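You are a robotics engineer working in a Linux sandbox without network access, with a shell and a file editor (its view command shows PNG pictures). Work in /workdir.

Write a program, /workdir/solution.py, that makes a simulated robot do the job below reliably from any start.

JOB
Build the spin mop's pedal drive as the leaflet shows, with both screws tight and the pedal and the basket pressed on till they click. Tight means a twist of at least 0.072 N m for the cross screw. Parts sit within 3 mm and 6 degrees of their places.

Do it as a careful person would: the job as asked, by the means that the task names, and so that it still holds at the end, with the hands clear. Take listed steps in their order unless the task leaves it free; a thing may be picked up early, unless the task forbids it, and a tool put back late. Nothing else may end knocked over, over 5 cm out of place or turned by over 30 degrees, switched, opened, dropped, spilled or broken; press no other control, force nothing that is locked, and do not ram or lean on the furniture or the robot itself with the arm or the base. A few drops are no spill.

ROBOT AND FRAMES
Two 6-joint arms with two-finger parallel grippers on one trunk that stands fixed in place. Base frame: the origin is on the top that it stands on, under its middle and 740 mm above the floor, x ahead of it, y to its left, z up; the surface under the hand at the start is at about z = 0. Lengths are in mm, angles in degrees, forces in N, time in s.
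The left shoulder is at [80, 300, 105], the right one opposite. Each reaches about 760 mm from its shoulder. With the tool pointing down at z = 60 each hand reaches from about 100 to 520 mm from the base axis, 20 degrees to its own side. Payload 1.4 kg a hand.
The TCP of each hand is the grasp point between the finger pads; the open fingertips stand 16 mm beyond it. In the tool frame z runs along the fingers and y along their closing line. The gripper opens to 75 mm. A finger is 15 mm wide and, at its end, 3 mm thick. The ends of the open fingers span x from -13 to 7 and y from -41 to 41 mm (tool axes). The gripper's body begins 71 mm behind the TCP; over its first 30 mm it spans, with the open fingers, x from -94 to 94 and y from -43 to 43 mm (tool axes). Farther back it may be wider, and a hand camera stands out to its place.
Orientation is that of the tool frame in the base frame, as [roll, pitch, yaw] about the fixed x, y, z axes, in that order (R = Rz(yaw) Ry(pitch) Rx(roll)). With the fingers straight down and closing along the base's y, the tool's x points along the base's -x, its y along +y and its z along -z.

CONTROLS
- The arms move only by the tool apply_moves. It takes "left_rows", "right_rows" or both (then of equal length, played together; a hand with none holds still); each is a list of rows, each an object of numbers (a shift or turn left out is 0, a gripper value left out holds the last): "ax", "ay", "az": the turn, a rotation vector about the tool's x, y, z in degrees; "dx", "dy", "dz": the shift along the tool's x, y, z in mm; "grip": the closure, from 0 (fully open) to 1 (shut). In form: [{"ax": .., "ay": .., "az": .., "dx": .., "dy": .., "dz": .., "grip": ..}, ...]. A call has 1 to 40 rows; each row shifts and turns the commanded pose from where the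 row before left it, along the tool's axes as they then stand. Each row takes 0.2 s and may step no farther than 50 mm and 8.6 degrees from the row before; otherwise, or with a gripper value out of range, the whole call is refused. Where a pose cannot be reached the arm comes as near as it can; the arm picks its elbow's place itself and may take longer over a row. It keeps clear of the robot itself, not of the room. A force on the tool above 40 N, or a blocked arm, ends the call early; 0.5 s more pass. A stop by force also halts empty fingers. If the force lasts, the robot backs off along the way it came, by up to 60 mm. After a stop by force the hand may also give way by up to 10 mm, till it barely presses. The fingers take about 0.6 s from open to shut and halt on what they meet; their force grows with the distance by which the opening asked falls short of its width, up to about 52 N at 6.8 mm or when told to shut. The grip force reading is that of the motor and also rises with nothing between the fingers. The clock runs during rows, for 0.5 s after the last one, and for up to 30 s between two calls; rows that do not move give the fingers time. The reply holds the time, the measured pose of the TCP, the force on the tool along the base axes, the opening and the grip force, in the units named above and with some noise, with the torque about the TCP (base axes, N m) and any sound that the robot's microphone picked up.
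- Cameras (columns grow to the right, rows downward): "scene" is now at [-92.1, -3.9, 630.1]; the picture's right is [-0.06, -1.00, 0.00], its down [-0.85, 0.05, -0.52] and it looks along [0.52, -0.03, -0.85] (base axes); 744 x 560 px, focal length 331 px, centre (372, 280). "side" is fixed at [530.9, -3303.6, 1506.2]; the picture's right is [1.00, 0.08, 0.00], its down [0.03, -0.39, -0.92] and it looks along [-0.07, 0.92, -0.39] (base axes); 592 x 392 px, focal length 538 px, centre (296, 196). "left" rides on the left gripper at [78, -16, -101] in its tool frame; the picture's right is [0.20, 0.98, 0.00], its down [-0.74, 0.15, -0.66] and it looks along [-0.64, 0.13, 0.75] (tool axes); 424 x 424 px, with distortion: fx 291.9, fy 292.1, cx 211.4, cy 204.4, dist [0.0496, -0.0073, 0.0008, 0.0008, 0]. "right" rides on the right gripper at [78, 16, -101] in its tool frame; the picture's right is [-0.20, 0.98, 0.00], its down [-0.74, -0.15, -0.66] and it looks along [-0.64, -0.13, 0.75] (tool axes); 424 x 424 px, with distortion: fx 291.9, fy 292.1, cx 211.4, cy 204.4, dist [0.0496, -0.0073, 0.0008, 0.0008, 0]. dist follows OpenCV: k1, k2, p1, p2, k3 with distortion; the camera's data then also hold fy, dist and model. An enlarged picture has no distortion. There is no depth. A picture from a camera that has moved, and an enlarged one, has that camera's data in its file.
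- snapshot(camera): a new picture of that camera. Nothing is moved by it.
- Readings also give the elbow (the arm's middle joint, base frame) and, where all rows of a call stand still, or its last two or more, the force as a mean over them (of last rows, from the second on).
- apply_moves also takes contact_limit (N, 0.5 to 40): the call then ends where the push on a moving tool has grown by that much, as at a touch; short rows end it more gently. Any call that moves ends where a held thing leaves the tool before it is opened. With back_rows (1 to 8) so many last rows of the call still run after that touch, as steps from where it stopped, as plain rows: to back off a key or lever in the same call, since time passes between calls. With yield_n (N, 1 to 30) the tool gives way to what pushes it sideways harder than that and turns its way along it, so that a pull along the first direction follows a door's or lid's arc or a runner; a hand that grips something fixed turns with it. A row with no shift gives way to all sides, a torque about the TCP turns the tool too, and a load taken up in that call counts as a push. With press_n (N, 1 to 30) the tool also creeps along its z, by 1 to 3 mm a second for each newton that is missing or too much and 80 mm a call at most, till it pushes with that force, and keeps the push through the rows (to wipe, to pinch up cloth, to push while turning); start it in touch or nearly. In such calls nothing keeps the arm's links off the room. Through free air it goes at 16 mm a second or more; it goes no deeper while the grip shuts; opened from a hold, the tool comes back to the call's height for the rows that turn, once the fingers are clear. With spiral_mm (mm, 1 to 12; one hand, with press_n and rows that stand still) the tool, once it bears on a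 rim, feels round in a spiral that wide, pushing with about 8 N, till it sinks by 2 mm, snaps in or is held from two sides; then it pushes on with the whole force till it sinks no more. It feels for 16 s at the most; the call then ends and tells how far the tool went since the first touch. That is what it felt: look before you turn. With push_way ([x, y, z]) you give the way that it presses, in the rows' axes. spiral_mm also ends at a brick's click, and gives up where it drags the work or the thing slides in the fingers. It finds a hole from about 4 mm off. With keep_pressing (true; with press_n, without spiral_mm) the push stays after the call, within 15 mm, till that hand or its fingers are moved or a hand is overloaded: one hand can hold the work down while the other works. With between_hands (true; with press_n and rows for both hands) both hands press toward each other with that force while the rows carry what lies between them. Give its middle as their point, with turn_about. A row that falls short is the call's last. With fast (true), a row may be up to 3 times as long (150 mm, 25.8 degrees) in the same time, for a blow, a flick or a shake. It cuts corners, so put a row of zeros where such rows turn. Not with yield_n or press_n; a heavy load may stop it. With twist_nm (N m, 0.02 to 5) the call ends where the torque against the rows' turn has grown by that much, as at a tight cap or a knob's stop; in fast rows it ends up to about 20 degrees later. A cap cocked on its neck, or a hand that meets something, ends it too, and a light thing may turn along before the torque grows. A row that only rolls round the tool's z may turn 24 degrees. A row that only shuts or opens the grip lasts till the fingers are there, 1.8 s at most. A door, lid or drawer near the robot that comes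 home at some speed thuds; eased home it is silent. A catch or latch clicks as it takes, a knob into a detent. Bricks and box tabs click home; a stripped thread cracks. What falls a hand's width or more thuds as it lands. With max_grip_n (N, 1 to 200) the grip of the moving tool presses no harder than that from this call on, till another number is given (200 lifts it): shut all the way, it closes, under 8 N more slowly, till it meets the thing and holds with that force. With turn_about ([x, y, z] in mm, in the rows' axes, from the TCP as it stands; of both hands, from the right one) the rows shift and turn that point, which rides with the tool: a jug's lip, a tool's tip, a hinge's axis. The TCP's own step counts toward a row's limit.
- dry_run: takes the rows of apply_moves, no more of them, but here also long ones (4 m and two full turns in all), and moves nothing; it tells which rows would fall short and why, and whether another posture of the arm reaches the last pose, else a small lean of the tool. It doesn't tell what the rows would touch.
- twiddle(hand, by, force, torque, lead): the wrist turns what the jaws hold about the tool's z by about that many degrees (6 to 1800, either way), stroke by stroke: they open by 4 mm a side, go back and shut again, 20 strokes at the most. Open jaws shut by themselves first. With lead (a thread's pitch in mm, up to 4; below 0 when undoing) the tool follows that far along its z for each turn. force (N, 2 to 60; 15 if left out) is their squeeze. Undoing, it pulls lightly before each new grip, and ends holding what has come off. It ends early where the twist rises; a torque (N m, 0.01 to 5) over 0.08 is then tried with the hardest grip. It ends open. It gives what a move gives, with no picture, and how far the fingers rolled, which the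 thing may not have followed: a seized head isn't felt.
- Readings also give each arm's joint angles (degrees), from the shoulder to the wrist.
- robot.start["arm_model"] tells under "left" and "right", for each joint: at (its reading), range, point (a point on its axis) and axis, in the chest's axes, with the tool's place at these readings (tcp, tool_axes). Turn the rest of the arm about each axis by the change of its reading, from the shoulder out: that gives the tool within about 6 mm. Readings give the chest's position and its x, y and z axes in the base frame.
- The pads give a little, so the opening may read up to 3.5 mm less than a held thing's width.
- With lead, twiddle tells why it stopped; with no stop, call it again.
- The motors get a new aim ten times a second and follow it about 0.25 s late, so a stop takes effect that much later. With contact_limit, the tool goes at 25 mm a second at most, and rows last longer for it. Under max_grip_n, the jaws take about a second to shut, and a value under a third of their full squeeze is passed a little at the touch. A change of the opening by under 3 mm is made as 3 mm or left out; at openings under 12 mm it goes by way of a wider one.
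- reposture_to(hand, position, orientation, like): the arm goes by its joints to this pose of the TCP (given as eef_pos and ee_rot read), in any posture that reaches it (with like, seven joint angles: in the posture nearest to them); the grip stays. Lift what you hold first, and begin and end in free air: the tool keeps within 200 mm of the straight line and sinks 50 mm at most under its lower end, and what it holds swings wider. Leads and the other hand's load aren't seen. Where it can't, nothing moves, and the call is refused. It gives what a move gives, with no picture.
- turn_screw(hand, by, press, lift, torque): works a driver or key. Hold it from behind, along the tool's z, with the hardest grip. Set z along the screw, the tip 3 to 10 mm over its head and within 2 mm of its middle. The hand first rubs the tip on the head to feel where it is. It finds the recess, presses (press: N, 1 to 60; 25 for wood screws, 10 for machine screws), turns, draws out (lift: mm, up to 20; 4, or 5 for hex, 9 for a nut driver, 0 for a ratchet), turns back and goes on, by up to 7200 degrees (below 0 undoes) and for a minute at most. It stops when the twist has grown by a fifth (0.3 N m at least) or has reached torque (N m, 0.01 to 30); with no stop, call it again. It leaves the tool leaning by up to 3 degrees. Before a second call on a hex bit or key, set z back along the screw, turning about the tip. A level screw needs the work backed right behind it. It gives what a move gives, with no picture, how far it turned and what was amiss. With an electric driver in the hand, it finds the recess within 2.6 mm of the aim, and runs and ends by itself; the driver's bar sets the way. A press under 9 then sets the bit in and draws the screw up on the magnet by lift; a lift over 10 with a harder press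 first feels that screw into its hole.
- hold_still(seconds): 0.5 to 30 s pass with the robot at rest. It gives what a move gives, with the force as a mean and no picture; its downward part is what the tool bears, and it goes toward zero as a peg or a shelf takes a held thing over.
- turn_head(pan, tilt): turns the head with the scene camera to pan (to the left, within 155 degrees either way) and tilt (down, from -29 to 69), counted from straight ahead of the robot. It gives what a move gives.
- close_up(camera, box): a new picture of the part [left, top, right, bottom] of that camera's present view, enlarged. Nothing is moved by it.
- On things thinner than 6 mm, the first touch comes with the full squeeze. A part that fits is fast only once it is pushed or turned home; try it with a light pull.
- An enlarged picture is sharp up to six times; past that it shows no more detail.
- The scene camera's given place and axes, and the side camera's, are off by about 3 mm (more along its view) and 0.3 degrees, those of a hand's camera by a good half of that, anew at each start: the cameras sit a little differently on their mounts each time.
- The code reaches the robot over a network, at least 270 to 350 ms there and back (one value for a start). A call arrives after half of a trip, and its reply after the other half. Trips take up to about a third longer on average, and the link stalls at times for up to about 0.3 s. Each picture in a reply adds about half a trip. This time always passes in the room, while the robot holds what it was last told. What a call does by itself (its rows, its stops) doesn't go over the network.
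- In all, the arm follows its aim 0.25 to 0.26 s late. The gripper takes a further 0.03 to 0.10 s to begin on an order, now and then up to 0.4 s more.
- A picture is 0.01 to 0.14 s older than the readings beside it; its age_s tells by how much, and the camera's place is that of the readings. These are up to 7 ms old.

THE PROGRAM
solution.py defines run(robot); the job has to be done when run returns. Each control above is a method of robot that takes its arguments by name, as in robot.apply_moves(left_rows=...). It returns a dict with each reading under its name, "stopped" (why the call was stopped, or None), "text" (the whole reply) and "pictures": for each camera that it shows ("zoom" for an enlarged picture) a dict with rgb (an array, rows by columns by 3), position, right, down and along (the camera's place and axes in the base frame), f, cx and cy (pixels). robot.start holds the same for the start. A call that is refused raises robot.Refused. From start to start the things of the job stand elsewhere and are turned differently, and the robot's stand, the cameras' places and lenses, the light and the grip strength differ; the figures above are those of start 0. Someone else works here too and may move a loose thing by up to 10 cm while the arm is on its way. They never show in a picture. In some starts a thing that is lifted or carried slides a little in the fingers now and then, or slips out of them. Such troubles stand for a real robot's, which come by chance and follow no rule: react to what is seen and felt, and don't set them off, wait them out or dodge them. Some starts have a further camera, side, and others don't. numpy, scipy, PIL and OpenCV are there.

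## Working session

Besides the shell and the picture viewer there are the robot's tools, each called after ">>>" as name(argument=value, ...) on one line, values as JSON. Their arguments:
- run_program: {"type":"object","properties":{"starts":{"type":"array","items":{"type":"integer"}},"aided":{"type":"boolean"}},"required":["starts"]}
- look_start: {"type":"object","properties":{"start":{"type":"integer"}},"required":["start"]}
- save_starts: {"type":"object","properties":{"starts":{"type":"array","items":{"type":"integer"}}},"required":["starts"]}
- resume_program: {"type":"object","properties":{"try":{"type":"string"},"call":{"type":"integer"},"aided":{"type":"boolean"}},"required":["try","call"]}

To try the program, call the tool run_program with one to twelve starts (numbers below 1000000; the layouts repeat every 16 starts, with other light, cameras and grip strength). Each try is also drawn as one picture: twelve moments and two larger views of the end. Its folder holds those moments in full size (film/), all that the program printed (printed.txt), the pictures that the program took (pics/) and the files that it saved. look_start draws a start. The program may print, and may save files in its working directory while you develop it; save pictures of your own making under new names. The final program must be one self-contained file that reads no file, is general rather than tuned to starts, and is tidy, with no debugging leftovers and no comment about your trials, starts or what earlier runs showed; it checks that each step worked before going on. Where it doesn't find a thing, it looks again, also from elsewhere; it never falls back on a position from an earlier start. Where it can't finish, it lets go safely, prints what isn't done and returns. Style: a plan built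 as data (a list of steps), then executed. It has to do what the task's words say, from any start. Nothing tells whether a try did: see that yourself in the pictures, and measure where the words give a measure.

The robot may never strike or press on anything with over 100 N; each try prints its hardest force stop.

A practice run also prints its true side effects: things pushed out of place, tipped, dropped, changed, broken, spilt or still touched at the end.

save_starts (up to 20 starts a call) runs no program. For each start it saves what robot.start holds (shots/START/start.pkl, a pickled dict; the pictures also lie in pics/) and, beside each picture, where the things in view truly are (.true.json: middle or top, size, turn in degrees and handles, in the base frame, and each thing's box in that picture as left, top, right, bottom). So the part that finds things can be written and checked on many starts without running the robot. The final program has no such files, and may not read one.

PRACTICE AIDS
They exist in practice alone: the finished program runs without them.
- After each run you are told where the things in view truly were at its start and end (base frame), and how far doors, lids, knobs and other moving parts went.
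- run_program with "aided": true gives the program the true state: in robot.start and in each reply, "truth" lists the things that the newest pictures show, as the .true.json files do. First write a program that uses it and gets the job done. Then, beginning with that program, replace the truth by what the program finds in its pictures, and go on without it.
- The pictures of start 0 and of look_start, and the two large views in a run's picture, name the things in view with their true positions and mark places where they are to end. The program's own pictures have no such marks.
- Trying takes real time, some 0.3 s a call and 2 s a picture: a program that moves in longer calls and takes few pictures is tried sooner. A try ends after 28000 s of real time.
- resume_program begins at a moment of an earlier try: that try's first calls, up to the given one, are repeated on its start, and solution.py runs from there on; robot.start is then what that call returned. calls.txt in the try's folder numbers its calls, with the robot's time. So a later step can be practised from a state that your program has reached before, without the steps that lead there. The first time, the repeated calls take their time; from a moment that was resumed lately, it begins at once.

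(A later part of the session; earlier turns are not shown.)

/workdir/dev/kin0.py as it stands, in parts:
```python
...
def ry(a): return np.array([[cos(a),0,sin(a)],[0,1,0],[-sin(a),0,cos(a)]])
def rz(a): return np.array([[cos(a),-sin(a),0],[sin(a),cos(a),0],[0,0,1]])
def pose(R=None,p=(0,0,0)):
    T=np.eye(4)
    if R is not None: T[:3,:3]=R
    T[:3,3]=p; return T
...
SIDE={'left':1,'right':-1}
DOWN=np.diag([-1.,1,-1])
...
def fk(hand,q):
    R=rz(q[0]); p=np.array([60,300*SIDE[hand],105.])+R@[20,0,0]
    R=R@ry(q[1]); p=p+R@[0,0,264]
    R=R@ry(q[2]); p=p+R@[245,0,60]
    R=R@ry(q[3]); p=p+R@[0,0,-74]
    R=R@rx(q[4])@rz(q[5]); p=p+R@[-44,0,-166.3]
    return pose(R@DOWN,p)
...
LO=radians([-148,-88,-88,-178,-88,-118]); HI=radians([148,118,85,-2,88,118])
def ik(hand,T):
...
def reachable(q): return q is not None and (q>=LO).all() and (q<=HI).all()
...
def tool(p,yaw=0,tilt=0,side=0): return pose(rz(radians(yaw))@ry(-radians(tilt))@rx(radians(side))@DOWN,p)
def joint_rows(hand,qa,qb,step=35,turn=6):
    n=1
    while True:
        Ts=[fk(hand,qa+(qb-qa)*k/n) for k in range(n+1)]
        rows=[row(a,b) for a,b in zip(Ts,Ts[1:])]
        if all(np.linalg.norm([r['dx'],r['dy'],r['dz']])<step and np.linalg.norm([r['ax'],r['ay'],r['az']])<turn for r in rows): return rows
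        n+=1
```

```bash
cd /workdir/dev && cat > e2.py <<'E'
def run(robot):
    log=[]
    rng=np.random.default_rng(int(robot.start['pictures']['scene']['f']*10))
    truth={t['name']:t for t in robot.start['truth']}
    cmd={}; last={}
    def keep(r): return {k:v for k,v in r.items() if k not in('pictures','truth','text')}
    for h in SIDE:
        T=tool([330,300*SIDE[h],170],0,15)
        r=robot.reposture_to(hand=h,position=T[:3,3].tolist(),orientation=Rot.from_matrix(T[:3,:3]).as_euler('xyz',degrees=True).tolist())
        cmd[h]=ik(h,T)
    def go(h,q):
        rows=joint_rows(h,cmd[h],q)
        for i in range(0,len(rows),38):
            r=robot.apply_moves(**{h+'_rows':rows[i:i+38]+[{}]})
            if r['stopped']: print(r['stopped'])
        cmd[h]=q; last.update(keep(r))
    def proj(p,X):
        d=np.array(X)-p['position']; z=d@p['along']
        return np.array([p['cx']+p['f']*(d@p['right'])/z,p['cy']+p['f']*(d@p['down'])/z]),p['f']/z
    def shot(cam,box,tag):
        p=robot.close_up(camera=cam,box=[float(b) for b in box])['pictures']['zoom']
        log.append(dict(tag=tag,cam=cam,pic=p,read=dict(last),cmd=dict(cmd),box=box))
    park={h:radians([25*SIDE[h],-25,45,-50,0,0]) for h in SIDE}
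    for h in SIDE: go(h,park[h])
    sc=robot.snapshot(camera='scene'); truth.update({t['name']:t for t in sc['truth']}); sc=sc['pictures']['scene']
    log.append(dict(tag='all',cam='scene',pic=sc,read=dict(last),truth=truth))
    for n,t in truth.items():
        if n=='leaflet': continue
        u,s=proj(sc,t['centre']); w=max(62,s*np.linalg.norm(t['size'])*.65)
        shot('scene',[u[0]-w,u[1]-w*.753,u[0]+w,u[1]+w*.753],n)
    plan=[('right','gear housing',22),('left','gear cover',14),('left','gear housing',6)]+[(None,n,3) for n in ['toothed bar','return spring','yellow gear','red spindle','white gear','spin basket','pedal','cross screw']]
    for h,n,k in plan:
        if n not in truth: continue
        c=np.array(truth[n]['centre']); h=h or ('left' if c[1]>0 else 'right')
        o='left' if h=='right' else 'right'
        if np.abs(cmd[o]-park[o]).max()>.01: go(o,park[o])
        done=0
        for _ in range(3000):
            R=rz(rng.uniform(-pi,pi))@ry(rng.uniform(0,radians(40 if k>3 else 65)))@rz(rng.uniform(-pi,pi))@DOWN
            d=rng.uniform(100,160) if k>3 else rng.uniform(70,110)
            T=pose(R,c-R@[78-.36*(d+101),0,d]); q=ik(h,T)
            if not reachable(q) or (q-LO).min()<.03 or (HI-q).min()<.03 or abs(q[0])>1.7: continue
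            ok=True
            for s in np.linspace(0.1,1,10):
                X=fk(h,cmd[h]+(q-cmd[h])*s)
                P=np.array([[0,0,16],[-94,-50,-71],[-94,50,-71],[110,-40,-80],[110,40,-80],[-44,0,-240]])@X[:3,:3].T+X[:3,3]
                if P[:,2].min()<(75 if k>3 else 68) or P[:,0].max()>495 or P[:,0].min()<90: ok=False
            if not ok: continue
            go(h,q)
            shot(h,[0,0,424,424],n)
            if k<=3:
                u,s=proj(log[-1]['pic'],c); w=max(36,s*np.linalg.norm(truth[n]['size'])*.5+25)
                shot(h,[u[0]-w,u[1]-w,u[0]+w,u[1]+w],n+' zoom')
            done+=1
            if done==k: break
    go(h,park[h])
    go('right',ik('right',tool([300,-30,150],90,20)))
    for a in [0,70,-70]:
        q=cmd['right'].copy(); q[5]=radians(a); go('right',q)
        u,s=proj(sc,fk('right',q)[:3,3]+[0,0,60]); w=110
        shot('scene',[u[0]-w,u[1]-w*.753,u[0]+w,u[1]+w*.753],'gripper')
    for g in [0.5,0.8,1]:
        last.update(keep(robot.apply_moves(right_rows=[{'grip':g},{},{}])))
        shot('right',[0,0,424,424],'fingers'); shot('right',[150,100,290,240],'fingers zoom')
    pickle.dump(log,open('log.pkl','wb'))
E
cat kin0.py e2.py > ../solution.py
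```

```text
(no output)
```

>>> run_program(starts=[0,3,7,9], aided=true)

```text
start 0: the program crashed; ended at 221 s after 106 calls; force stops 0; side effects: none; picture: runs/006_start0/film.png
truly, at the start (base frame, mm): gear housing middle [406.0, -62.0, 18.0], turned -104.0 degrees; toothed bar middle [83.0, 128.0, 10.0], turned 140.0 degrees; return spring middle [401.0, 127.0, 12.0], turned 106.0 degrees; yellow gear middle [336.0, -227.0, 15.0], turned -73.0 degrees; red spindle middle [394.0, -335.0, 32.0], turned -108.0 degrees; white gear middle [275.0, 192.0, 15.0], turned 54.0 degrees; gear cover middle [410.0, 322.0, 19.0], turned 103.0 degrees; cross screw middle [181.0, -196.0, 3.0], turned -71.0 degrees; spin basket middle [543.0, -256.0, 31.0], turned 88.0 degrees; pedal middle [361.0, -454.0, 8.0], turned -17.0 degrees; screw block middle [249.0, -336.0, 6.0], turned -90.0 degrees; spring rest middle [401.0, 126.0, 5.0], turned -74.0 degrees; leaflet middle [615.0, 150.0, 133.0], turned -90.0 degrees; cross screwdriver middle [200.0, -60.0, 15.0], turned -121.0 degrees
truly, at the end (base frame, mm): gear housing middle [406.0, -62.0, 18.0], turned -104.0 degrees; toothed bar middle [83.0, 128.0, 10.0], turned 140.0 degrees; yellow gear middle [336.0, -227.0, 15.0], turned -73.0 degrees; red spindle middle [394.0, -335.0, 32.0], turned -108.0 degrees; white gear middle [275.0, 192.0, 15.0], turned 54.0 degrees; gear cover middle [410.0, 322.0, 19.0], turned 103.0 degrees; cross screw middle [181.0, -196.0, 3.0], turned -71.0 degrees; cross screw middle [256.0, -410.0, 3.0], turned 105.0 degrees; spin basket middle [543.0, -256.0, 31.0], turned 88.0 degrees; pedal middle [361.0, -454.0, 8.0], turned -17.0 degrees; screw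 block middle [249.0, -336.0, 6.0], turned -90.0 degrees; cross screwdriver middle [200.0, -60.0, 15.0], turned -121.0 degrees; spring rest middle [401.0, 126.0, 5.0], turned -74.0 degrees
Traceback (most recent call last):
  File "solution.py", line 104, in run
    shot(h,[u[0]-w,u[1]-w,u[0]+w,u[1]+w],n+' zoom')
    ~~~~^^^^^^^^^^^^^^^^^^^^^^^^^^^^^^^^^^^^^^^^^^^
  File "solution.py", line 72, in shot
    p=robot.close_up(camera=cam,box=[float(b) for b in box])['pictures']['zoom']
      ~~~~~~~~~~~~~~^^^^^^^^^^^^^^^^^^^^^^^^^^^^^^^^^^^^^^^^
Refused: -22.851667119693005 is not a number from 0 to 424

start 3: the program crashed; ended at 239 s after 108 calls; force stops 0; side effects: none; picture: runs/006_start3/film.png
truly, at the start (base frame, mm): gear housing middle [374.0, -93.0, 18.0], turned -94.0 degrees; toothed bar middle [350.0, 52.0, 10.0], turned 95.0 degrees; return spring middle [454.0, 73.0, 12.0], turned 91.0 degrees; yellow gear middle [500.0, -215.0, 15.0], turned 138.0 degrees; red spindle middle [507.0, -321.0, 32.0], turned -177.0 degrees; white gear middle [200.0, 168.0, 15.0], turned 46.0 degrees; gear cover middle [424.0, 239.0, 19.0], turned 61.0 degrees; cross screw middle [73.0, -166.0, 3.0], turned -58.0 degrees; cross screw middle [441.0, -287.0, 3.0], turned 13.0 degrees; spin basket middle [441.0, -433.0, 31.0], turned 105.0 degrees; pedal middle [157.0, -206.0, 8.0], turned -99.0 degrees; screw block middle [242.0, -360.0, 6.0], turned -94.0 degrees; cross screwdriver middle [235.0, -185.0, 15.0], turned -91.0 degrees; spring rest middle [454.0, 72.0, 5.0], turned -89.0 degrees; leaflet middle [641.0, 99.0, 133.0], turned -94.0 degrees
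truly, at the end (base frame, mm): gear housing middle [374.0, -93.0, 18.0], turned -94.0 degrees; toothed bar middle [350.0, 52.0, 10.0], turned 95.0 degrees; return spring middle [454.0, 73.0, 12.0], turned 91.0 degrees; yellow gear middle [500.0, -215.0, 15.0], turned 138.0 degrees; red spindle middle [507.0, -321.0, 32.0], turned -177.0 degrees; white gear middle [200.0, 168.0, 15.0], turned 46.0 degrees; gear cover middle [424.0, 239.0, 19.0], turned 61.0 degrees; cross screw middle [73.0, -166.0, 3.0], turned -58.0 degrees; cross screw middle [441.0, -287.0, 3.0], turned 13.0 degrees; spin basket middle [441.0, -433.0, 31.0], turned 105.0 degrees; pedal middle [157.0, -206.0, 8.0], turned -99.0 degrees; screw block middle [242.0, -360.0, 6.0], turned -94.0 degrees; spring rest middle [454.0, 72.0, 5.0], turned -89.0 degrees; cross screwdriver middle [235.0, -185.0, 15.0], turned -91.0 degrees; leaflet middle [641.0, 99.0, 133.0], turned -94.0 degrees
Traceback (most recent call last):
  File "solution.py", line 104, in run
    shot(h,[u[0]-w,u[1]-w,u[0]+w,u[1]+w],n+' zoom')
    ~~~~^^^^^^^^^^^^^^^^^^^^^^^^^^^^^^^^^^^^^^^^^^^
  File "solution.py", line 72, in shot
    p=robot.close_up(camera=cam,box=[float(b) for b in box])['pictures']['zoom']
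      ~~~~~~~~~~~~~~^^^^^^^^^^^^^^^^^^^^^^^^^^^^^^^^^^^^^^^^
Refused: -24.890122190923805 is not a number from 0 to 424

start 7: the program crashed; ended at 205 s after 105 calls; force stops 0; side effects: none; picture: runs/006_start7/film.png
truly, at the start (base frame, mm): gear housing middle [406.0, -89.0, 18.0], turned 114.0 degrees; toothed bar middle [137.0, 98.0, 10.0], turned -109.0 degrees; yellow gear middle [142.0, 6.0, 15.0], turned 127.0 degrees; red spindle middle [202.0, -227.0, 32.0], turned -136.0 degrees; white gear middle [335.0, 225.0, 15.0], turned 175.0 degrees; gear cover middle [280.0, 353.0, 19.0], turned 19.0 degrees; cross screw middle [361.0, -447.0, 3.0], turned -90.0 degrees; spin basket middle [369.0, -341.0, 31.0], turned -95.0 degrees; pedal middle [589.0, -246.0, 8.0], turned 121.0 degrees; screw block middle [258.0, -324.0, 6.0], turned -90.0 degrees; spring rest middle [459.0, 85.0, 5.0], turned -59.0 degrees; leaflet middle [625.0, 162.0, 133.0], turned -90.0 degrees; cross screwdriver middle [238.0, -59.0, 15.0], turned -90.0 degrees
truly, at the end (base frame, mm): gear housing middle [406.0, -89.0, 18.0], turned 114.0 degrees; toothed bar middle [137.0, 98.0, 10.0], turned -109.0 degrees; yellow gear middle [142.0, 6.0, 15.0], turned 127.0 degrees; red spindle middle [202.0, -227.0, 32.0], turned -136.0 degrees; white gear middle [335.0, 225.0, 15.0], turned 175.0 degrees; gear cover middle [280.0, 353.0, 19.0], turned 19.0 degrees; cross screw middle [361.0, -447.0, 3.0], turned -90.0 degrees; spin basket middle [371.0, -340.0, 31.0], turned -96.0 degrees; pedal middle [589.0, -246.0, 8.0], turned 121.0 degrees; screw block middle [258.0, -324.0, 6.0], turned -90.0 degrees; cross screwdriver middle [238.0, -59.0,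 15.0], turned -90.0 degrees; leaflet middle [625.0, 162.0, 133.0], turned -90.0 degrees
Traceback (most recent call last):
  File "solution.py", line 104, in run
    shot(h,[u[0]-w,u[1]-w,u[0]+w,u[1]+w],n+' zoom')
    ~~~~^^^^^^^^^^^^^^^^^^^^^^^^^^^^^^^^^^^^^^^^^^^
  File "solution.py", line 72, in shot
    p=robot.close_up(camera=cam,box=[float(b) for b in box])['pictures']['zoom']
      ~~~~~~~~~~~~~~^^^^^^^^^^^^^^^^^^^^^^^^^^^^^^^^^^^^^^^^
Refused: -25.703632757958843 is not a number from 0 to 424

start 9: the program crashed; ended at 243 s after 109 calls; force stops 0; side effects: none; picture: runs/006_start9/film.png
truly, at the start (base frame, mm): gear housing middle [382.0, -54.0, 18.0], turned 180.0 degrees; toothed bar middle [210.0, 332.0, 10.0], turned 41.0 degrees; return spring middle [436.0, 106.0, 12.0], turned 105.0 degrees; yellow gear middle [435.0, -287.0, 15.0], turned 35.0 degrees; red spindle middle [483.0, -423.0, 32.0], turned -163.0 degrees; white gear middle [166.0, 174.0, 15.0], turned 169.0 degrees; gear cover middle [331.0, 136.0, 19.0], turned 106.0 degrees; cross screw middle [385.0, -395.0, 3.0], turned 0.0 degrees; spin basket middle [595.0, -317.0, 31.0], turned -26.0 degrees; pedal middle [569.0, -187.0, 8.0], turned -51.0 degrees; screw block middle [292.0, -321.0, 6.0], turned -83.0 degrees; leaflet middle [569.0, 229.0, 133.0], turned -86.0 degrees; spring rest middle [436.0, 104.0, 5.0], turned -75.0 degrees; cross screwdriver middle [224.0, -23.0, 15.0], turned -92.0 degrees
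truly, at the end (base frame, mm): gear housing middle [382.0, -54.0, 18.0], turned 180.0 degrees; toothed bar middle [210.0, 332.0, 10.0], turned 41.0 degrees; return spring middle [436.0, 106.0, 12.0], turned 105.0 degrees; yellow gear middle [435.0, -287.0, 15.0], turned 35.0 degrees; red spindle middle [483.0, -423.0, 32.0], turned -163.0 degrees; white gear middle [166.0, 174.0, 15.0], turned 169.0 degrees; gear cover middle [331.0, 136.0, 19.0], turned 106.0 degrees; cross screw middle [385.0, -395.0, 3.0], turned 0.0 degrees; spin basket middle [595.0, -317.0, 31.0], turned -26.0 degrees; pedal middle [569.0, -187.0, 8.0], turned -51.0 degrees; screw block middle [292.0, -321.0, 6.0], turned -83.0 degrees; spring rest middle [436.0, 104.0, 5.0], turned -75.0 degrees; cross screwdriver middle [224.0, -23.0, 15.0], turned -92.0 degrees; leaflet middle [569.0, 229.0, 133.0], turned -86.0 degrees
Traceback (most recent call last):
  File "solution.py", line 104, in run
    shot(h,[u[0]-w,u[1]-w,u[0]+w,u[1]+w],n+' zoom')
    ~~~~^^^^^^^^^^^^^^^^^^^^^^^^^^^^^^^^^^^^^^^^^^^
  File "solution.py", line 72, in shot
    p=robot.close_up(camera=cam,box=[float(b) for b in box])['pictures']['zoom']
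      ~~~~~~~~~~~~~~^^^^^^^^^^^^^^^^^^^^^^^^^^^^^^^^^^^^^^^^
Refused: -33.126447771123665 is not a number from 0 to 424
```

```bash
cd /workdir/dev && python3 - <<'E'
s=open('e2.py').read()
s=s.replace("""    def shot(cam,box,tag):
""","""    def shot(cam,box,tag):
        W,H=(744,560) if cam=='scene' else (424,424)
        box=np.array(box,float); box[[0,2]]+=max(0,-box[0])-max(0,box[2]-W); box[[1,3]]+=max(0,-box[1])-max(0,box[3]-H); box=np.clip(box,0,[W,H,W,H])
""").replace("(75 if k>3 else 68)","(80 if k>3 else 74)")
s=s.replace("def run(robot):\n    log=[]","def run(robot):\n    log=[]\n    try: run2(robot,log)\n    finally: pickle.dump(log,open('log.pkl','wb'))\ndef run2(robot,log):")
open('e2.py','w').write(s)
E
cat kin0.py e2.py > ../solution.py; df -h /workdir
```

```text
Filesystem      Size  Used Avail Use% Mounted on
/dev/vda        252G  1.6G   80G   2% /
```

>>> run_program(starts=[0,3,9], aided=true)

```text
start 0: the program ran to its end; ended at 363 s after 195 calls; force stops 0; side effects: none; picture: runs/007_start0/film.png
truly, at the start (base frame, mm): gear housing middle [406.0, -62.0, 18.0], turned -104.0 degrees; toothed bar middle [83.0, 128.0, 10.0], turned 140.0 degrees; return spring middle [401.0, 127.0, 12.0], turned 106.0 degrees; yellow gear middle [336.0, -227.0, 15.0], turned -73.0 degrees; red spindle middle [394.0, -335.0, 32.0], turned -108.0 degrees; white gear middle [275.0, 192.0, 15.0], turned 54.0 degrees; gear cover middle [410.0, 322.0, 19.0], turned 103.0 degrees; cross screw middle [181.0, -196.0, 3.0], turned -71.0 degrees; spin basket middle [543.0, -256.0, 31.0], turned 88.0 degrees; pedal middle [361.0, -454.0, 8.0], turned -17.0 degrees; screw block middle [249.0, -336.0, 6.0], turned -90.0 degrees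; spring rest middle [401.0, 126.0, 5.0], turned -74.0 degrees; leaflet middle [615.0, 150.0, 133.0], turned -90.0 degrees; cross screwdriver middle [200.0, -60.0, 15.0], turned -121.0 degrees
truly, at the end (base frame, mm): gear housing middle [406.0, -62.0, 18.0], turned -104.0 degrees; toothed bar middle [83.0, 128.0, 10.0], turned 140.0 degrees; return spring middle [401.0, 127.0, 12.0], turned 106.0 degrees; yellow gear middle [336.0, -227.0, 15.0], turned -73.0 degrees; red spindle middle [393.0, -337.0, 32.0], turned -109.0 degrees; white gear middle [275.0, 192.0, 15.0], turned 54.0 degrees; gear cover middle [410.0, 322.0, 19.0], turned 103.0 degrees; spin basket middle [543.0, -256.0, 31.0], turned 88.0 degrees; pedal middle [361.0, -454.0, 8.0], turned -17.0 degrees; cross screwdriver middle [200.0, -60.0, 15.0], turned -121.0 degrees; spring rest middle [401.0, 126.0, 5.0], turned -74.0 degrees; leaflet middle [615.0, 150.0, 133.0], turned -90.0 degrees; screw block middle [249.0, -336.0, 6.0], turned -90.0 degrees

start 3: the program ran to its end; ended at 398 s after 198 calls; force stops 0; side effects: none; picture: runs/007_start3/film.png
truly, at the start (base frame, mm): gear housing middle [374.0, -93.0, 18.0], turned -94.0 degrees; toothed bar middle [350.0, 52.0, 10.0], turned 95.0 degrees; return spring middle [454.0, 73.0, 12.0], turned 91.0 degrees; yellow gear middle [500.0, -215.0, 15.0], turned 138.0 degrees; red spindle middle [507.0, -321.0, 32.0], turned -177.0 degrees; white gear middle [200.0, 168.0, 15.0], turned 46.0 degrees; gear cover middle [424.0, 239.0, 19.0], turned 61.0 degrees; cross screw middle [73.0, -166.0, 3.0], turned -58.0 degrees; cross screw middle [441.0, -287.0, 3.0], turned 13.0 degrees; spin basket middle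 [441.0, -433.0, 31.0], turned 105.0 degrees; pedal middle [157.0, -206.0, 8.0], turned -99.0 degrees; screw block middle [242.0, -360.0, 6.0], turned -94.0 degrees; cross screwdriver middle [235.0, -185.0, 15.0], turned -91.0 degrees; spring rest middle [454.0, 72.0, 5.0], turned -89.0 degrees; leaflet middle [641.0, 99.0, 133.0], turned -94.0 degrees
truly, at the end (base frame, mm): gear housing middle [374.0, -93.0, 18.0], turned -94.0 degrees; toothed bar middle [350.0, 52.0, 10.0], turned 95.0 degrees; return spring middle [454.0, 73.0, 12.0], turned 91.0 degrees; yellow gear middle [500.0, -215.0, 15.0], turned 138.0 degrees; red spindle middle [507.0, -321.0, 32.0], turned -177.0 degrees; white gear middle [200.0, 168.0, 15.0], turned 46.0 degrees; gear cover middle [424.0, 239.0, 19.0], turned 61.0 degrees; cross screw middle [73.0, -166.0, 3.0], turned -58.0 degrees; cross screw middle [441.0, -287.0, 3.0], turned 13.0 degrees; spin basket middle [441.0, -433.0, 31.0], turned 105.0 degrees; pedal middle [157.0, -206.0, 8.0], turned -99.0 degrees; cross screwdriver middle [235.0, -185.0, 15.0], turned -91.0 degrees; spring rest middle [454.0, 72.0, 5.0], turned -89.0 degrees; leaflet middle [641.0, 99.0, 133.0], turned -94.0 degrees; screw block middle [242.0, -360.0, 6.0], turned -94.0 degrees

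start 9: the program ran to its end; ended at 378 s after 180 calls; force stops 0; side effects: none; picture: runs/007_start9/film.png
truly, at the start (base frame, mm): gear housing middle [382.0, -54.0, 18.0], turned 180.0 degrees; toothed bar middle [210.0, 332.0, 10.0], turned 41.0 degrees; return spring middle [436.0, 106.0, 12.0], turned 105.0 degrees; yellow gear middle [435.0, -287.0, 15.0], turned 35.0 degrees; red spindle middle [483.0, -423.0, 32.0], turned -163.0 degrees; white gear middle [166.0, 174.0, 15.0], turned 169.0 degrees; gear cover middle [331.0, 136.0, 19.0], turned 106.0 degrees; cross screw middle [385.0, -395.0, 3.0], turned 0.0 degrees; spin basket middle [595.0, -317.0, 31.0], turned -26.0 degrees; pedal middle [569.0, -187.0, 8.0], turned -51.0 degrees; screw block middle [292.0, -321.0, 6.0], turned -83.0 degrees; leaflet middle [569.0, 229.0, 133.0], turned -86.0 degrees; spring rest middle [436.0, 104.0, 5.0], turned -75.0 degrees; cross screwdriver middle [224.0, -23.0, 15.0], turned -92.0 degrees
truly, at the end (base frame, mm): gear housing middle [382.0, -54.0, 18.0], turned 180.0 degrees; toothed bar middle [210.0, 332.0, 10.0], turned 41.0 degrees; return spring middle [436.0, 106.0, 12.0], turned 105.0 degrees; yellow gear middle [435.0, -287.0, 15.0], turned 35.0 degrees; red spindle middle [483.0, -423.0, 32.0], turned -163.0 degrees; white gear middle [166.0, 174.0, 15.0], turned 169.0 degrees; gear cover middle [331.0, 136.0, 19.0], turned 106.0 degrees; cross screw middle [290.0, -197.0, 3.0], turned -85.0 degrees; spin basket middle [595.0, -317.0, 31.0], turned -26.0 degrees; pedal middle [569.0, -187.0, 8.0], turned -51.0 degrees; cross screwdriver middle [224.0, -23.0, 15.0], turned -92.0 degrees; spring rest middle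 [436.0, 104.0, 5.0], turned -75.0 degrees; leaflet middle [569.0, 229.0, 133.0], turned -86.0 degrees; screw block middle [292.0, -321.0, 6.0], turned -83.0 degrees
```

```bash
cd /workdir/dev && cat > util.py <<'E'
import pickle, numpy as np, cv2
from PIL import Image
def sheet(ims,out,cols=3,scale=1.0,labels=None):
    ims=[np.ascontiguousarray(i) for i in ims]
    if scale!=1: ims=[cv2.resize(i,None,fx=scale,fy=scale,interpolation=cv2.INTER_AREA if scale<1 else cv2.INTER_CUBIC) for i in ims]
    h=max(i.shape[0] for i in ims); w=max(i.shape[1] for i in ims); rows=(len(ims)+cols-1)//cols
    W=np.zeros((rows*h,cols*w,3),np.uint8)
    for k,i in enumerate(ims):
        i=i.copy()
        if labels: cv2.putText(i,str(labels[k]),(4,14),0,.5,(255,255,0),1)
        W[(k//cols)*h:(k//cols)*h+i.shape[0],(k%cols)*w:(k%cols)*w+i.shape[1]]=i
    Image.fromarray(W).save('/workdir/pics/'+out)
def load(n): return pickle.load(open(f'/workdir/runs/{n}/log.pkl','rb'))
E
python3 -c "
from util import *
L=load('007_start3')
print([(i,l['tag']) for i,l in enumerate(L)])
h=[i for i,l in enumerate(L) if l['tag']=='gear housing' and l['cam']=='right'][:12]
sheet([L[i]['pic']['rgb'] for i in h],'a.png',4,1,h)
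h=[i for i,l in enumerate(L) if l['tag'] in('gripper','all')]
sheet([L[i]['pic']['rgb'] for i in h],'b.png',2,1,h)
h=[i for i,l in enumerate(L) if 'zoom' in l['tag']][:24]
sheet([L[i]['pic']['rgb'] for i in h],'c.png',6,.7,h)
"
```

```text
[(0, 'all'), (1, 'gear housing'), (2, 'toothed bar'), (3, 'return spring'), (4, 'yellow gear'), (5, 'red spindle'), (6, 'white gear'), (7, 'gear cover'), (8, 'cross screw'), (9, 'spin basket'), (10, 'pedal'), (11, 'screw block'), (12, 'cross screwdriver'), (13, 'spring rest'), (14, 'gear housing'), (15, 'gear housing'), (16, 'gear housing'), (17, 'gear housing'), (18, 'gear housing'), (19, 'gear housing'), (20, 'gear housing'), (21, 'gear housing'), (22, 'gear housing'), (23, 'gear housing'), (24, 'gear housing'), (25, 'gear housing'), (26, 'gear housing'), (27, 'gear housing'), (28, 'gear housing'), (29, 'gear housing'), (30, 'gear housing'), (31, 'gear housing'), (32, 'gear housing'), (33, 'gear housing'), (34, 'gear housing'), (35, 'gear housing'), (36, 'gear cover'), (37, 'gear cover'), (38, 'gear cover'), (39, 'gear cover'), (40, 'gear cover'), (41, 'gear cover'), (42, 'gear cover'), (43, 'gear cover'), (44, 'gear cover'), (45, 'gear cover'), (46, 'gear cover'), (47, 'gear cover'), (48, 'gear cover'), (49, 'gear cover'), (50, 'gear housing'), (51, 'gear housing'), (52, 'gear housing'), (53, 'gear housing'), (54, 'gear housing'), (55, 'gear housing'), (56, 'toothed bar'), (57, 'toothed bar zoom'), (58, 'toothed bar'), (59, 'toothed bar zoom'), (60, 'toothed bar'), (61, 'toothed bar zoom'), (62, 'return spring'), (63, 'return spring zoom'), (64, 'return spring'), (65, 'return spring zoom'), (66, 'return spring'), (67, 'return spring zoom'), (68, 'yellow gear'), (69, 'yellow gear zoom'), (70, 'yellow gear'), (71, 'yellow gear zoom'),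 (72, 'yellow gear'), (73, 'yellow gear zoom'), (74, 'red spindle'), (75, 'red spindle zoom'), (76, 'red spindle'), (77, 'red spindle zoom'), (78, 'red spindle'), (79, 'red spindle zoom'), (80, 'white gear'), (81, 'white gear zoom'), (82, 'white gear'), (83, 'white gear zoom'), (84, 'white gear'), (85, 'white gear zoom'), (86, 'spin basket'), (87, 'spin basket zoom'), (88, 'spin basket'), (89, 'spin basket zoom'), (90, 'spin basket'), (91, 'spin basket zoom'), (92, 'pedal'), (93, 'pedal zoom'), (94, 'pedal'), (95, 'pedal zoom'), (96, 'pedal'), (97, 'pedal zoom'), (98, 'cross screw'), (99, 'cross screw zoom'), (100, 'cross screw'), (101, 'cross screw zoom'), (102, 'cross screw'), (103, 'cross screw zoom'), (104, 'gripper'), (105, 'gripper'), (106, 'gripper'), (107, 'fingers'), (108, 'fingers zoom'), (109, 'fingers'), (110, 'fingers zoom'), (111, 'fingers'), (112, 'fingers zoom')]
```

View /workdir/pics/a.png

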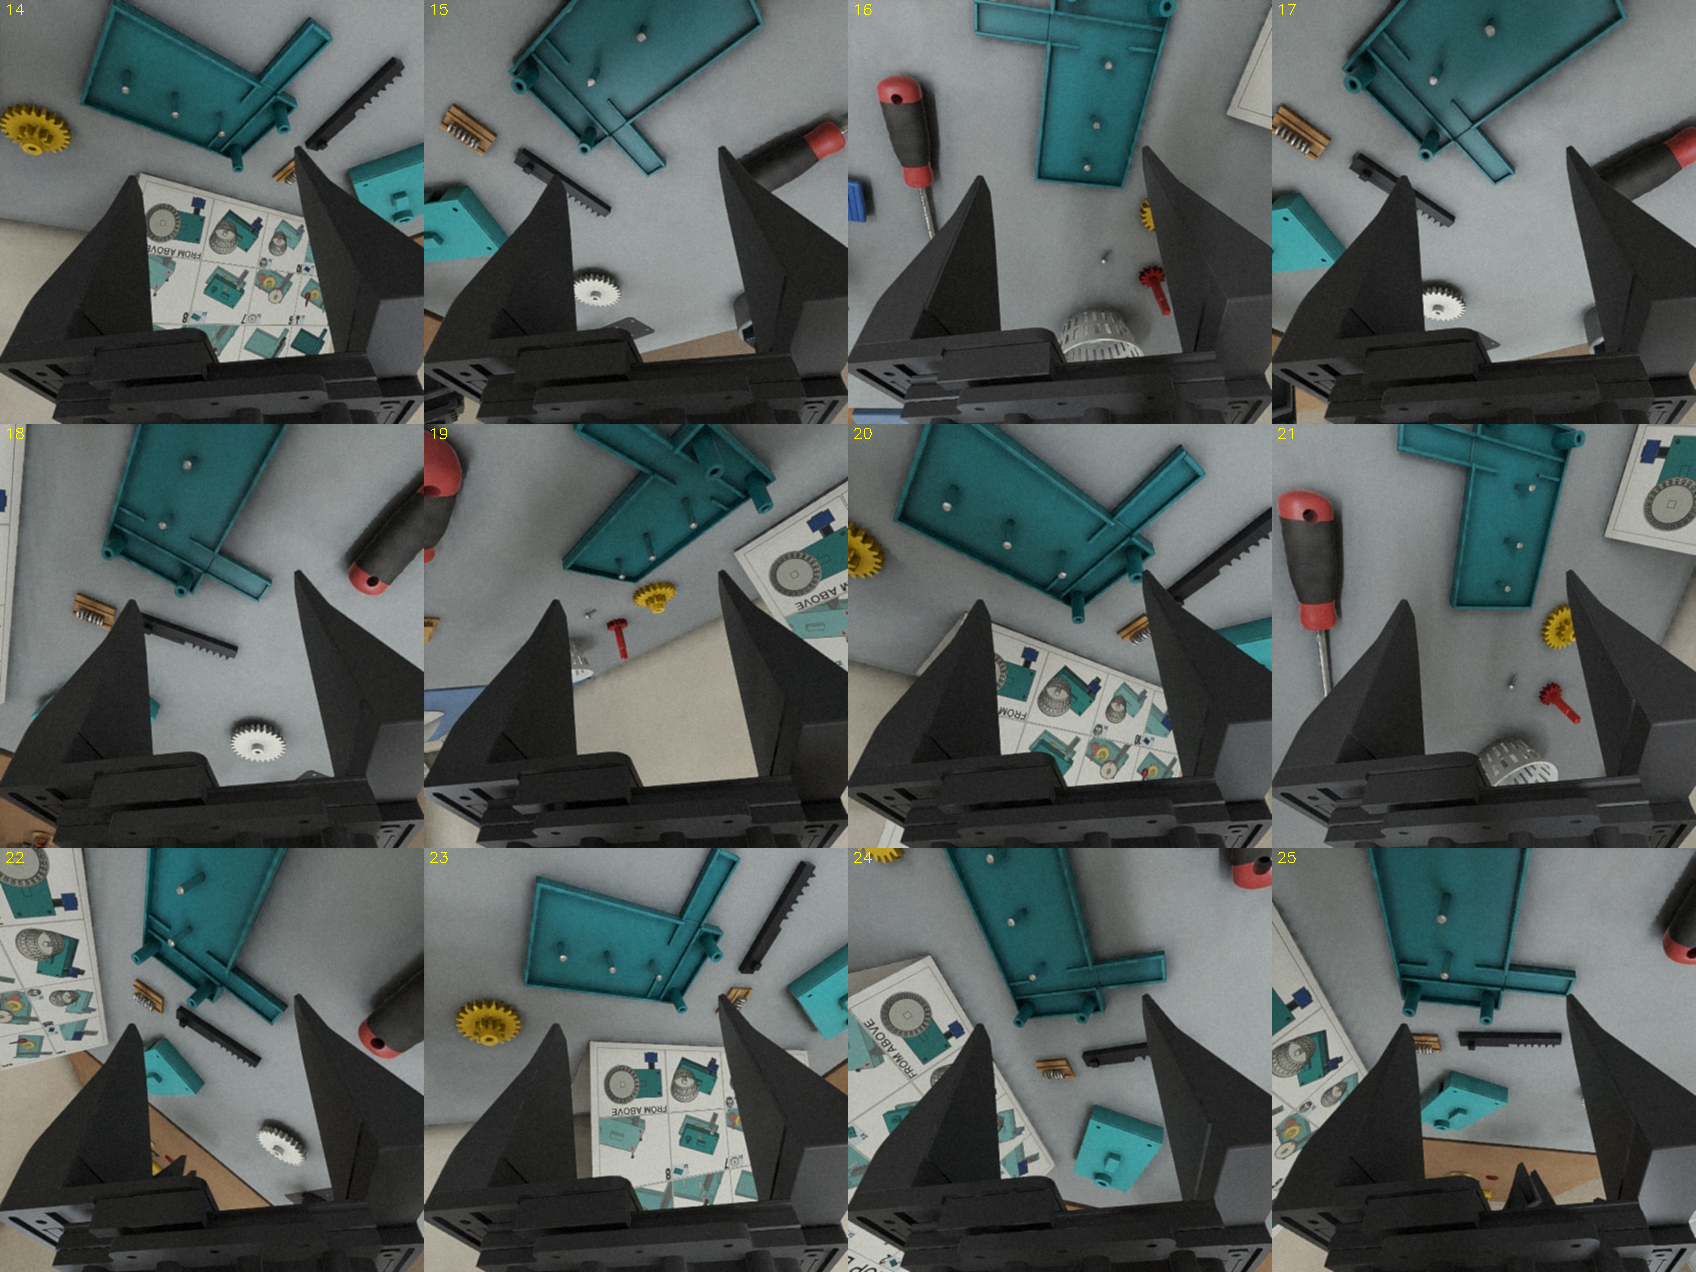

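View /workdir/pics/b.png

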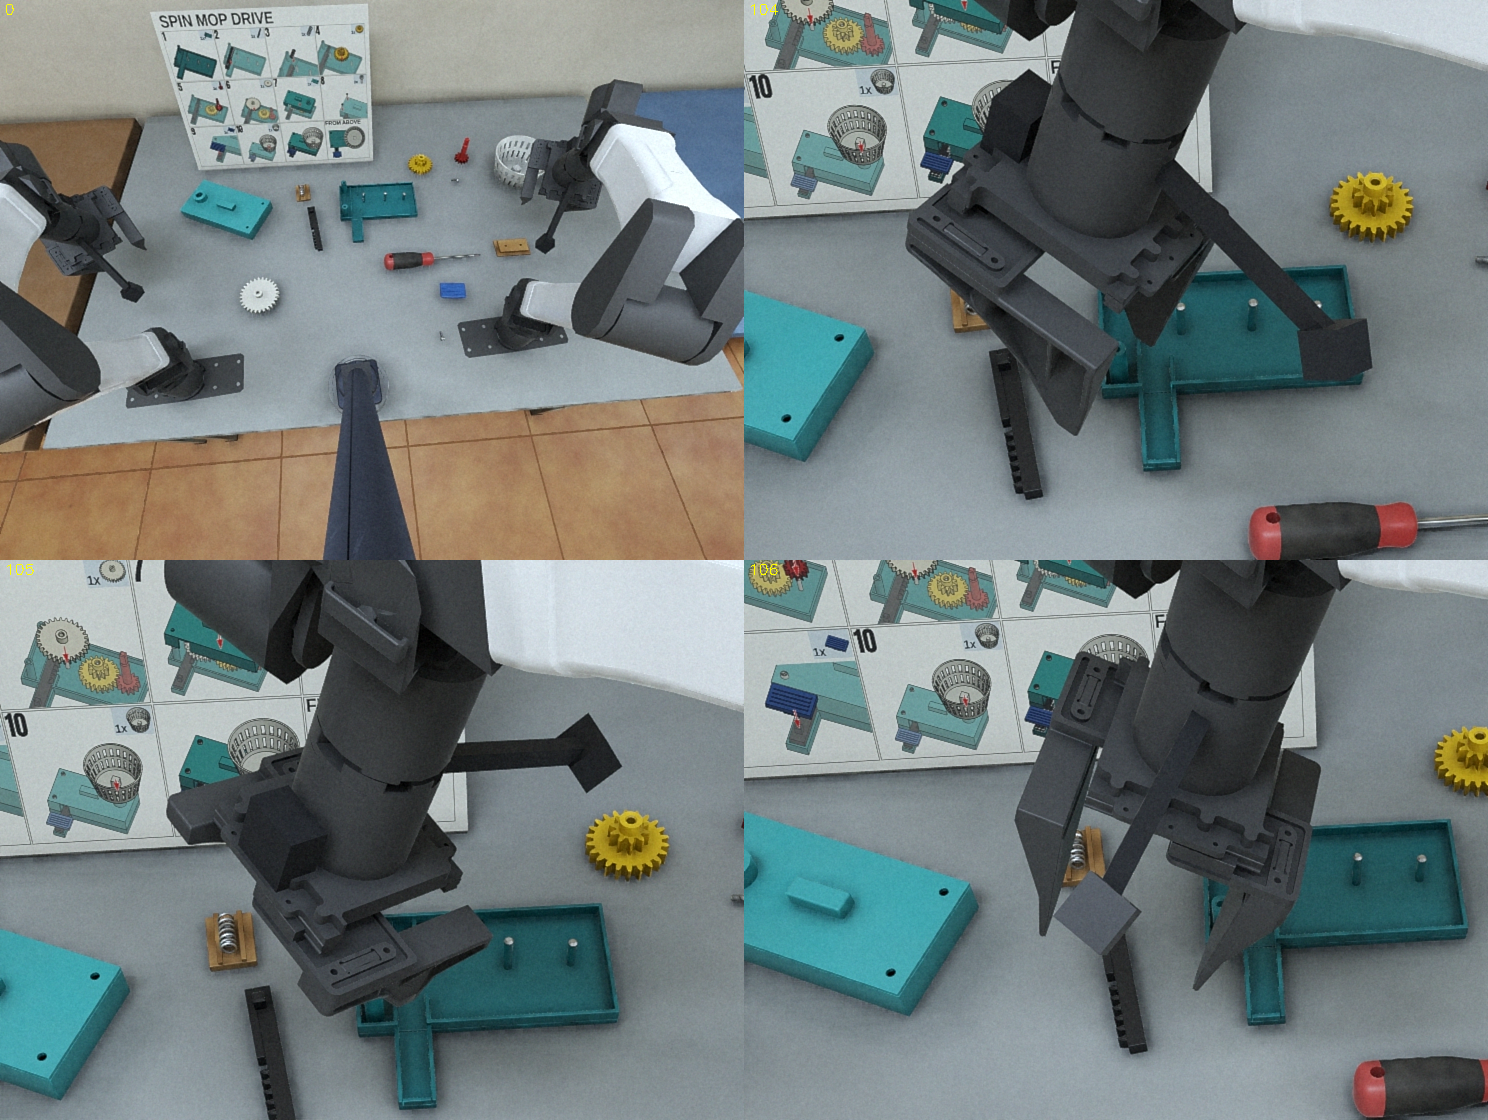

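View /workdir/pics/c.png

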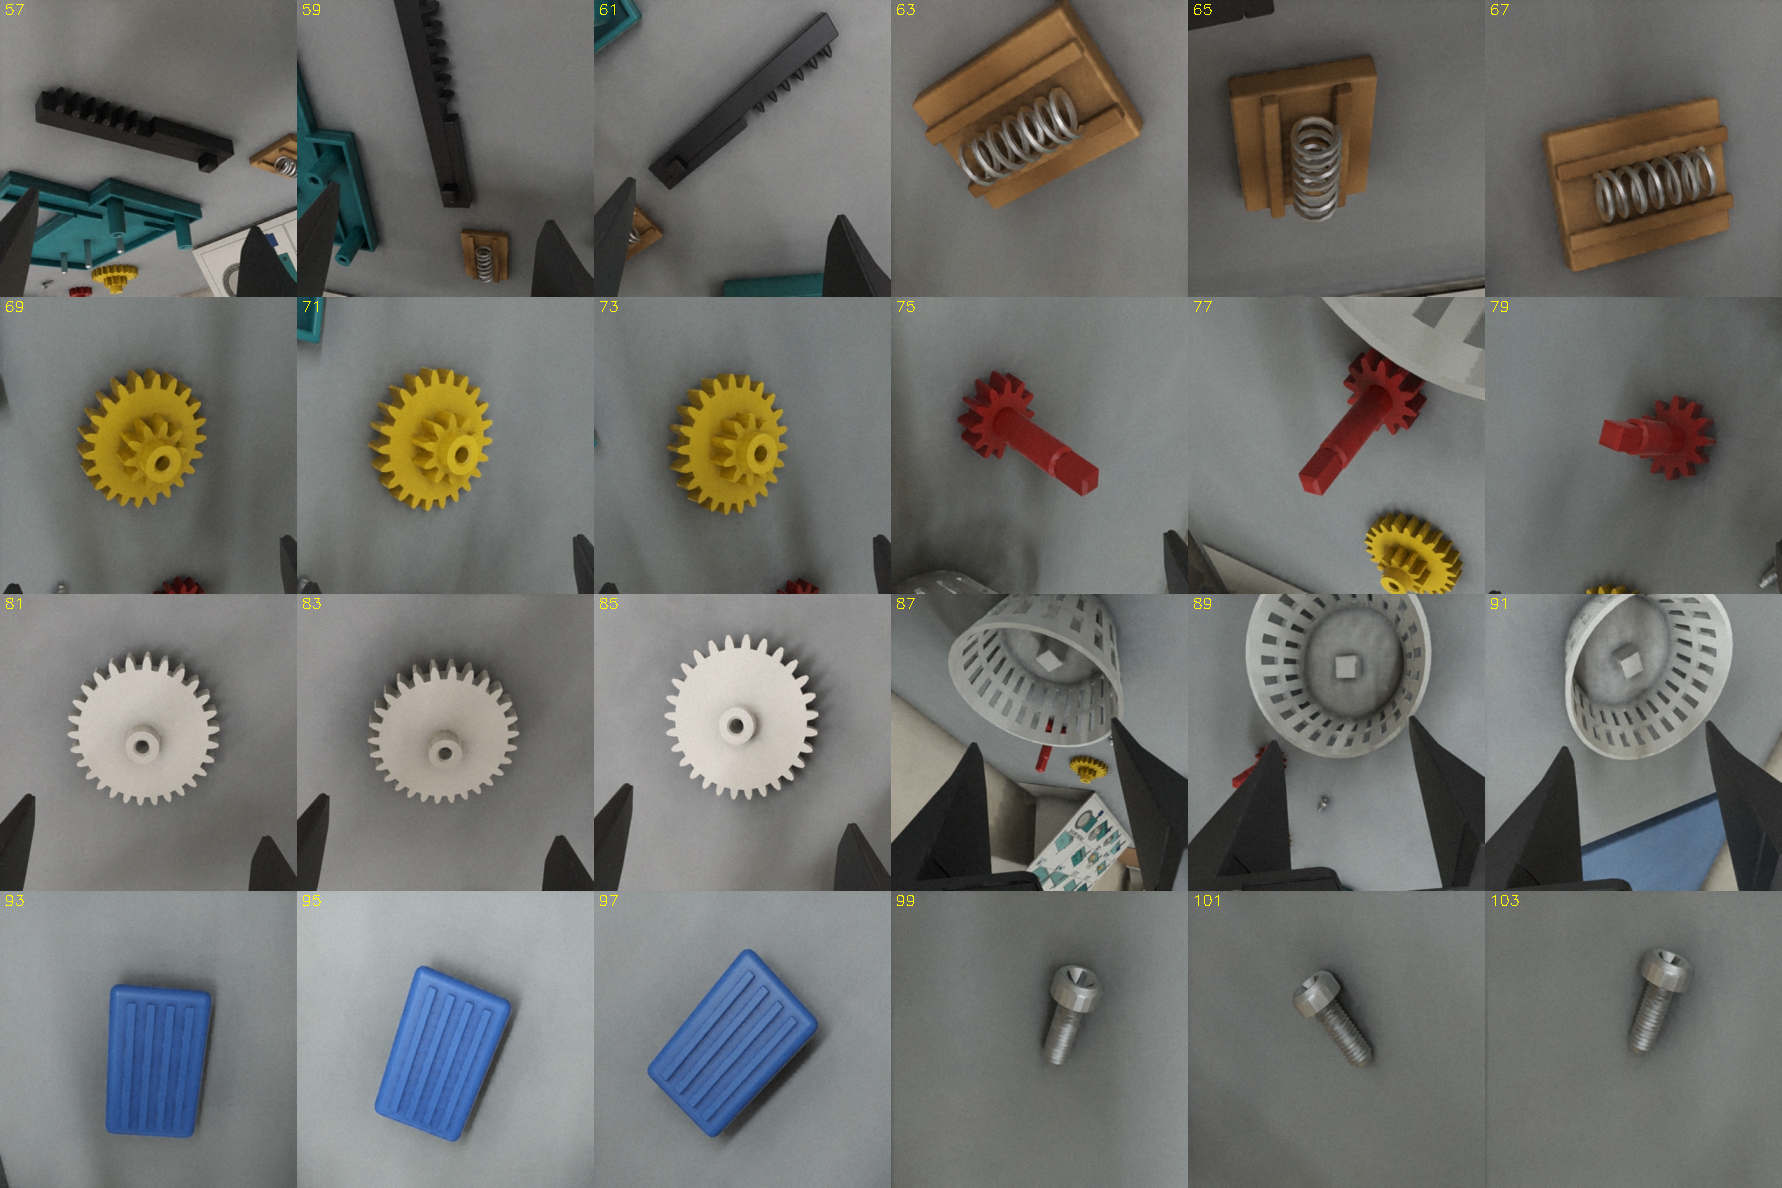

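```bash
cd /workdir/dev && cat > bp.py <<'E'
from kin0 import *; from util import *
import json
p=json.load(open('../runs/003_start3/pics/006_zoom.json')); print(p)
def bp(p,u,v,z):
    d=np.array(p['along'])+np.array(p['right'])*(u-p['cx'])/p['f']+np.array(p['down'])*(v-p['cy'])/p['f']
    o=np.array(p['position']); return o+d*(z-o[2])/d[2]
a=bp(p,111,395,0); b=bp(p,648,364,0); ex=(b-a)/np.linalg.norm(b-a); ey=np.cross([0,0,1],ex); o=(a+b)/2+47*ey
print(np.linalg.norm(b-a),o,degrees(np.arctan2(ex[1],ex[0])))
for n,(u,v),zs in [('front top L',(109,375),[10,12,14]),('front top R',(650,341),[10,12,14]),('back top L',(100,146),[10,12,14]),('back top R',(616,118),[10,12,14]),
  ('post1',(132,123),[36]),('post2',(140,292),[36]),('post2 L',(122,292),[36]),('pin1',(273,204),[28,32]),('pin2',(423,196),[28,32]),('pin3',(556,200),[24,28]),('pin1 foot',(273,255),[3,4]),('pin2 foot',(421,247),[4]),('pin3 foot',(551,241),[4]),
  ('tongue L',(195,546),[0]),('tongue R',(273,541),[0]),('tongue top L',(194,528),[10]),('rail a',(179,156),[10]),('rail b',(188,372),[10]),('rib1 a',(227,152),[10]),('rib1 b',(231,207),[10]),('rib2',(253,307),[10]),('rib2 b',(258,370),[10]),('rib2 c',(268,522),[10])]:
    print(n,[(z,(np.array([ex,ey])@(bp(p,u,v,z)-o)).round(1)) for z in zs])
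L=load('007_start3'); M=load('007_start9');K=load('007_start0')
sheet([L[57]['pic']['rgb'],L[59]['pic']['rgb'],L[75]['pic']['rgb'],L[108]['pic']['rgb'],L[110]['pic']['rgb'],L[112]['pic']['rgb']],'a.png',3,1.3)
E
python3 bp.py
```

```text
{'position': [-98.2, -9.0, 624.6], 'right': [-0.1431, -0.9897, 0.0], 'down': [-0.886, 0.1281, -0.4456], 'along': [0.441, -0.0638, -0.8952], 'f': 2397.8, 'cx': 330.0, 'cy': 805.0, 'age_s': 0.119}
171.93838909587802 [404.22652553 -94.59315364   0.        ] -94.18409490345036
front top L [(10, array([-85.8, -46.6])), (12, array([-85.6, -48.1])), (14, array([-85.5, -49.6]))]
front top R [(10, array([ 85.6, -45.5])), (12, array([ 85.2, -47. ])), (14, array([ 84.7, -48.5]))]
back top L [(10, array([-86. ,  46.8])), (12, array([-85.9,  45. ])), (14, array([-85.8,  43.2]))]
back top R [(10, array([86.2, 46.7])), (12, array([85.8, 44.9])), (14, array([85.4, 43.1]))]
post1 [(36, array([-74. ,  32.1]))]
post2 [(36, array([-73.8, -35.6]))]
post2 L [(36, array([-79.3, -35.2]))]
pin1 [(28, array([-30.8,   2.8])), (32, array([-30.9,  -0.6]))]
pin2 [(28, array([17. ,  2.7])), (32, array([16.6, -0.7]))]
pin3 [(24, array([59.8,  1.5])), (28, array([59.1, -1.9]))]
pin1 foot [(3, array([-31.3,   3. ])), (4, array([-31.3,   2.1]))]
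pin2 foot [(4, array([17.2,  2. ]))]
pin3 foot [(4, array([59.8,  1.5]))]
tongue L [(0, array([ -61.9, -105.5]))]
tongue R [(0, array([ -37.9, -105.4]))]
tongue top L [(10, array([ -61.7, -105.5]))]
rail a [(10, array([-60. ,  40.6]))]
rail b [(10, array([-60.9, -47.2]))]
rib1 a [(10, array([-44.1,  41.2]))]
rib1 b [(10, array([-44. ,  17.9]))]
rib2 [(10, array([-39.1, -23.2]))]
rib2 b [(10, array([-38.9, -48. ]))]
rib2 c [(10, array([ -39.1, -104.9]))]
```

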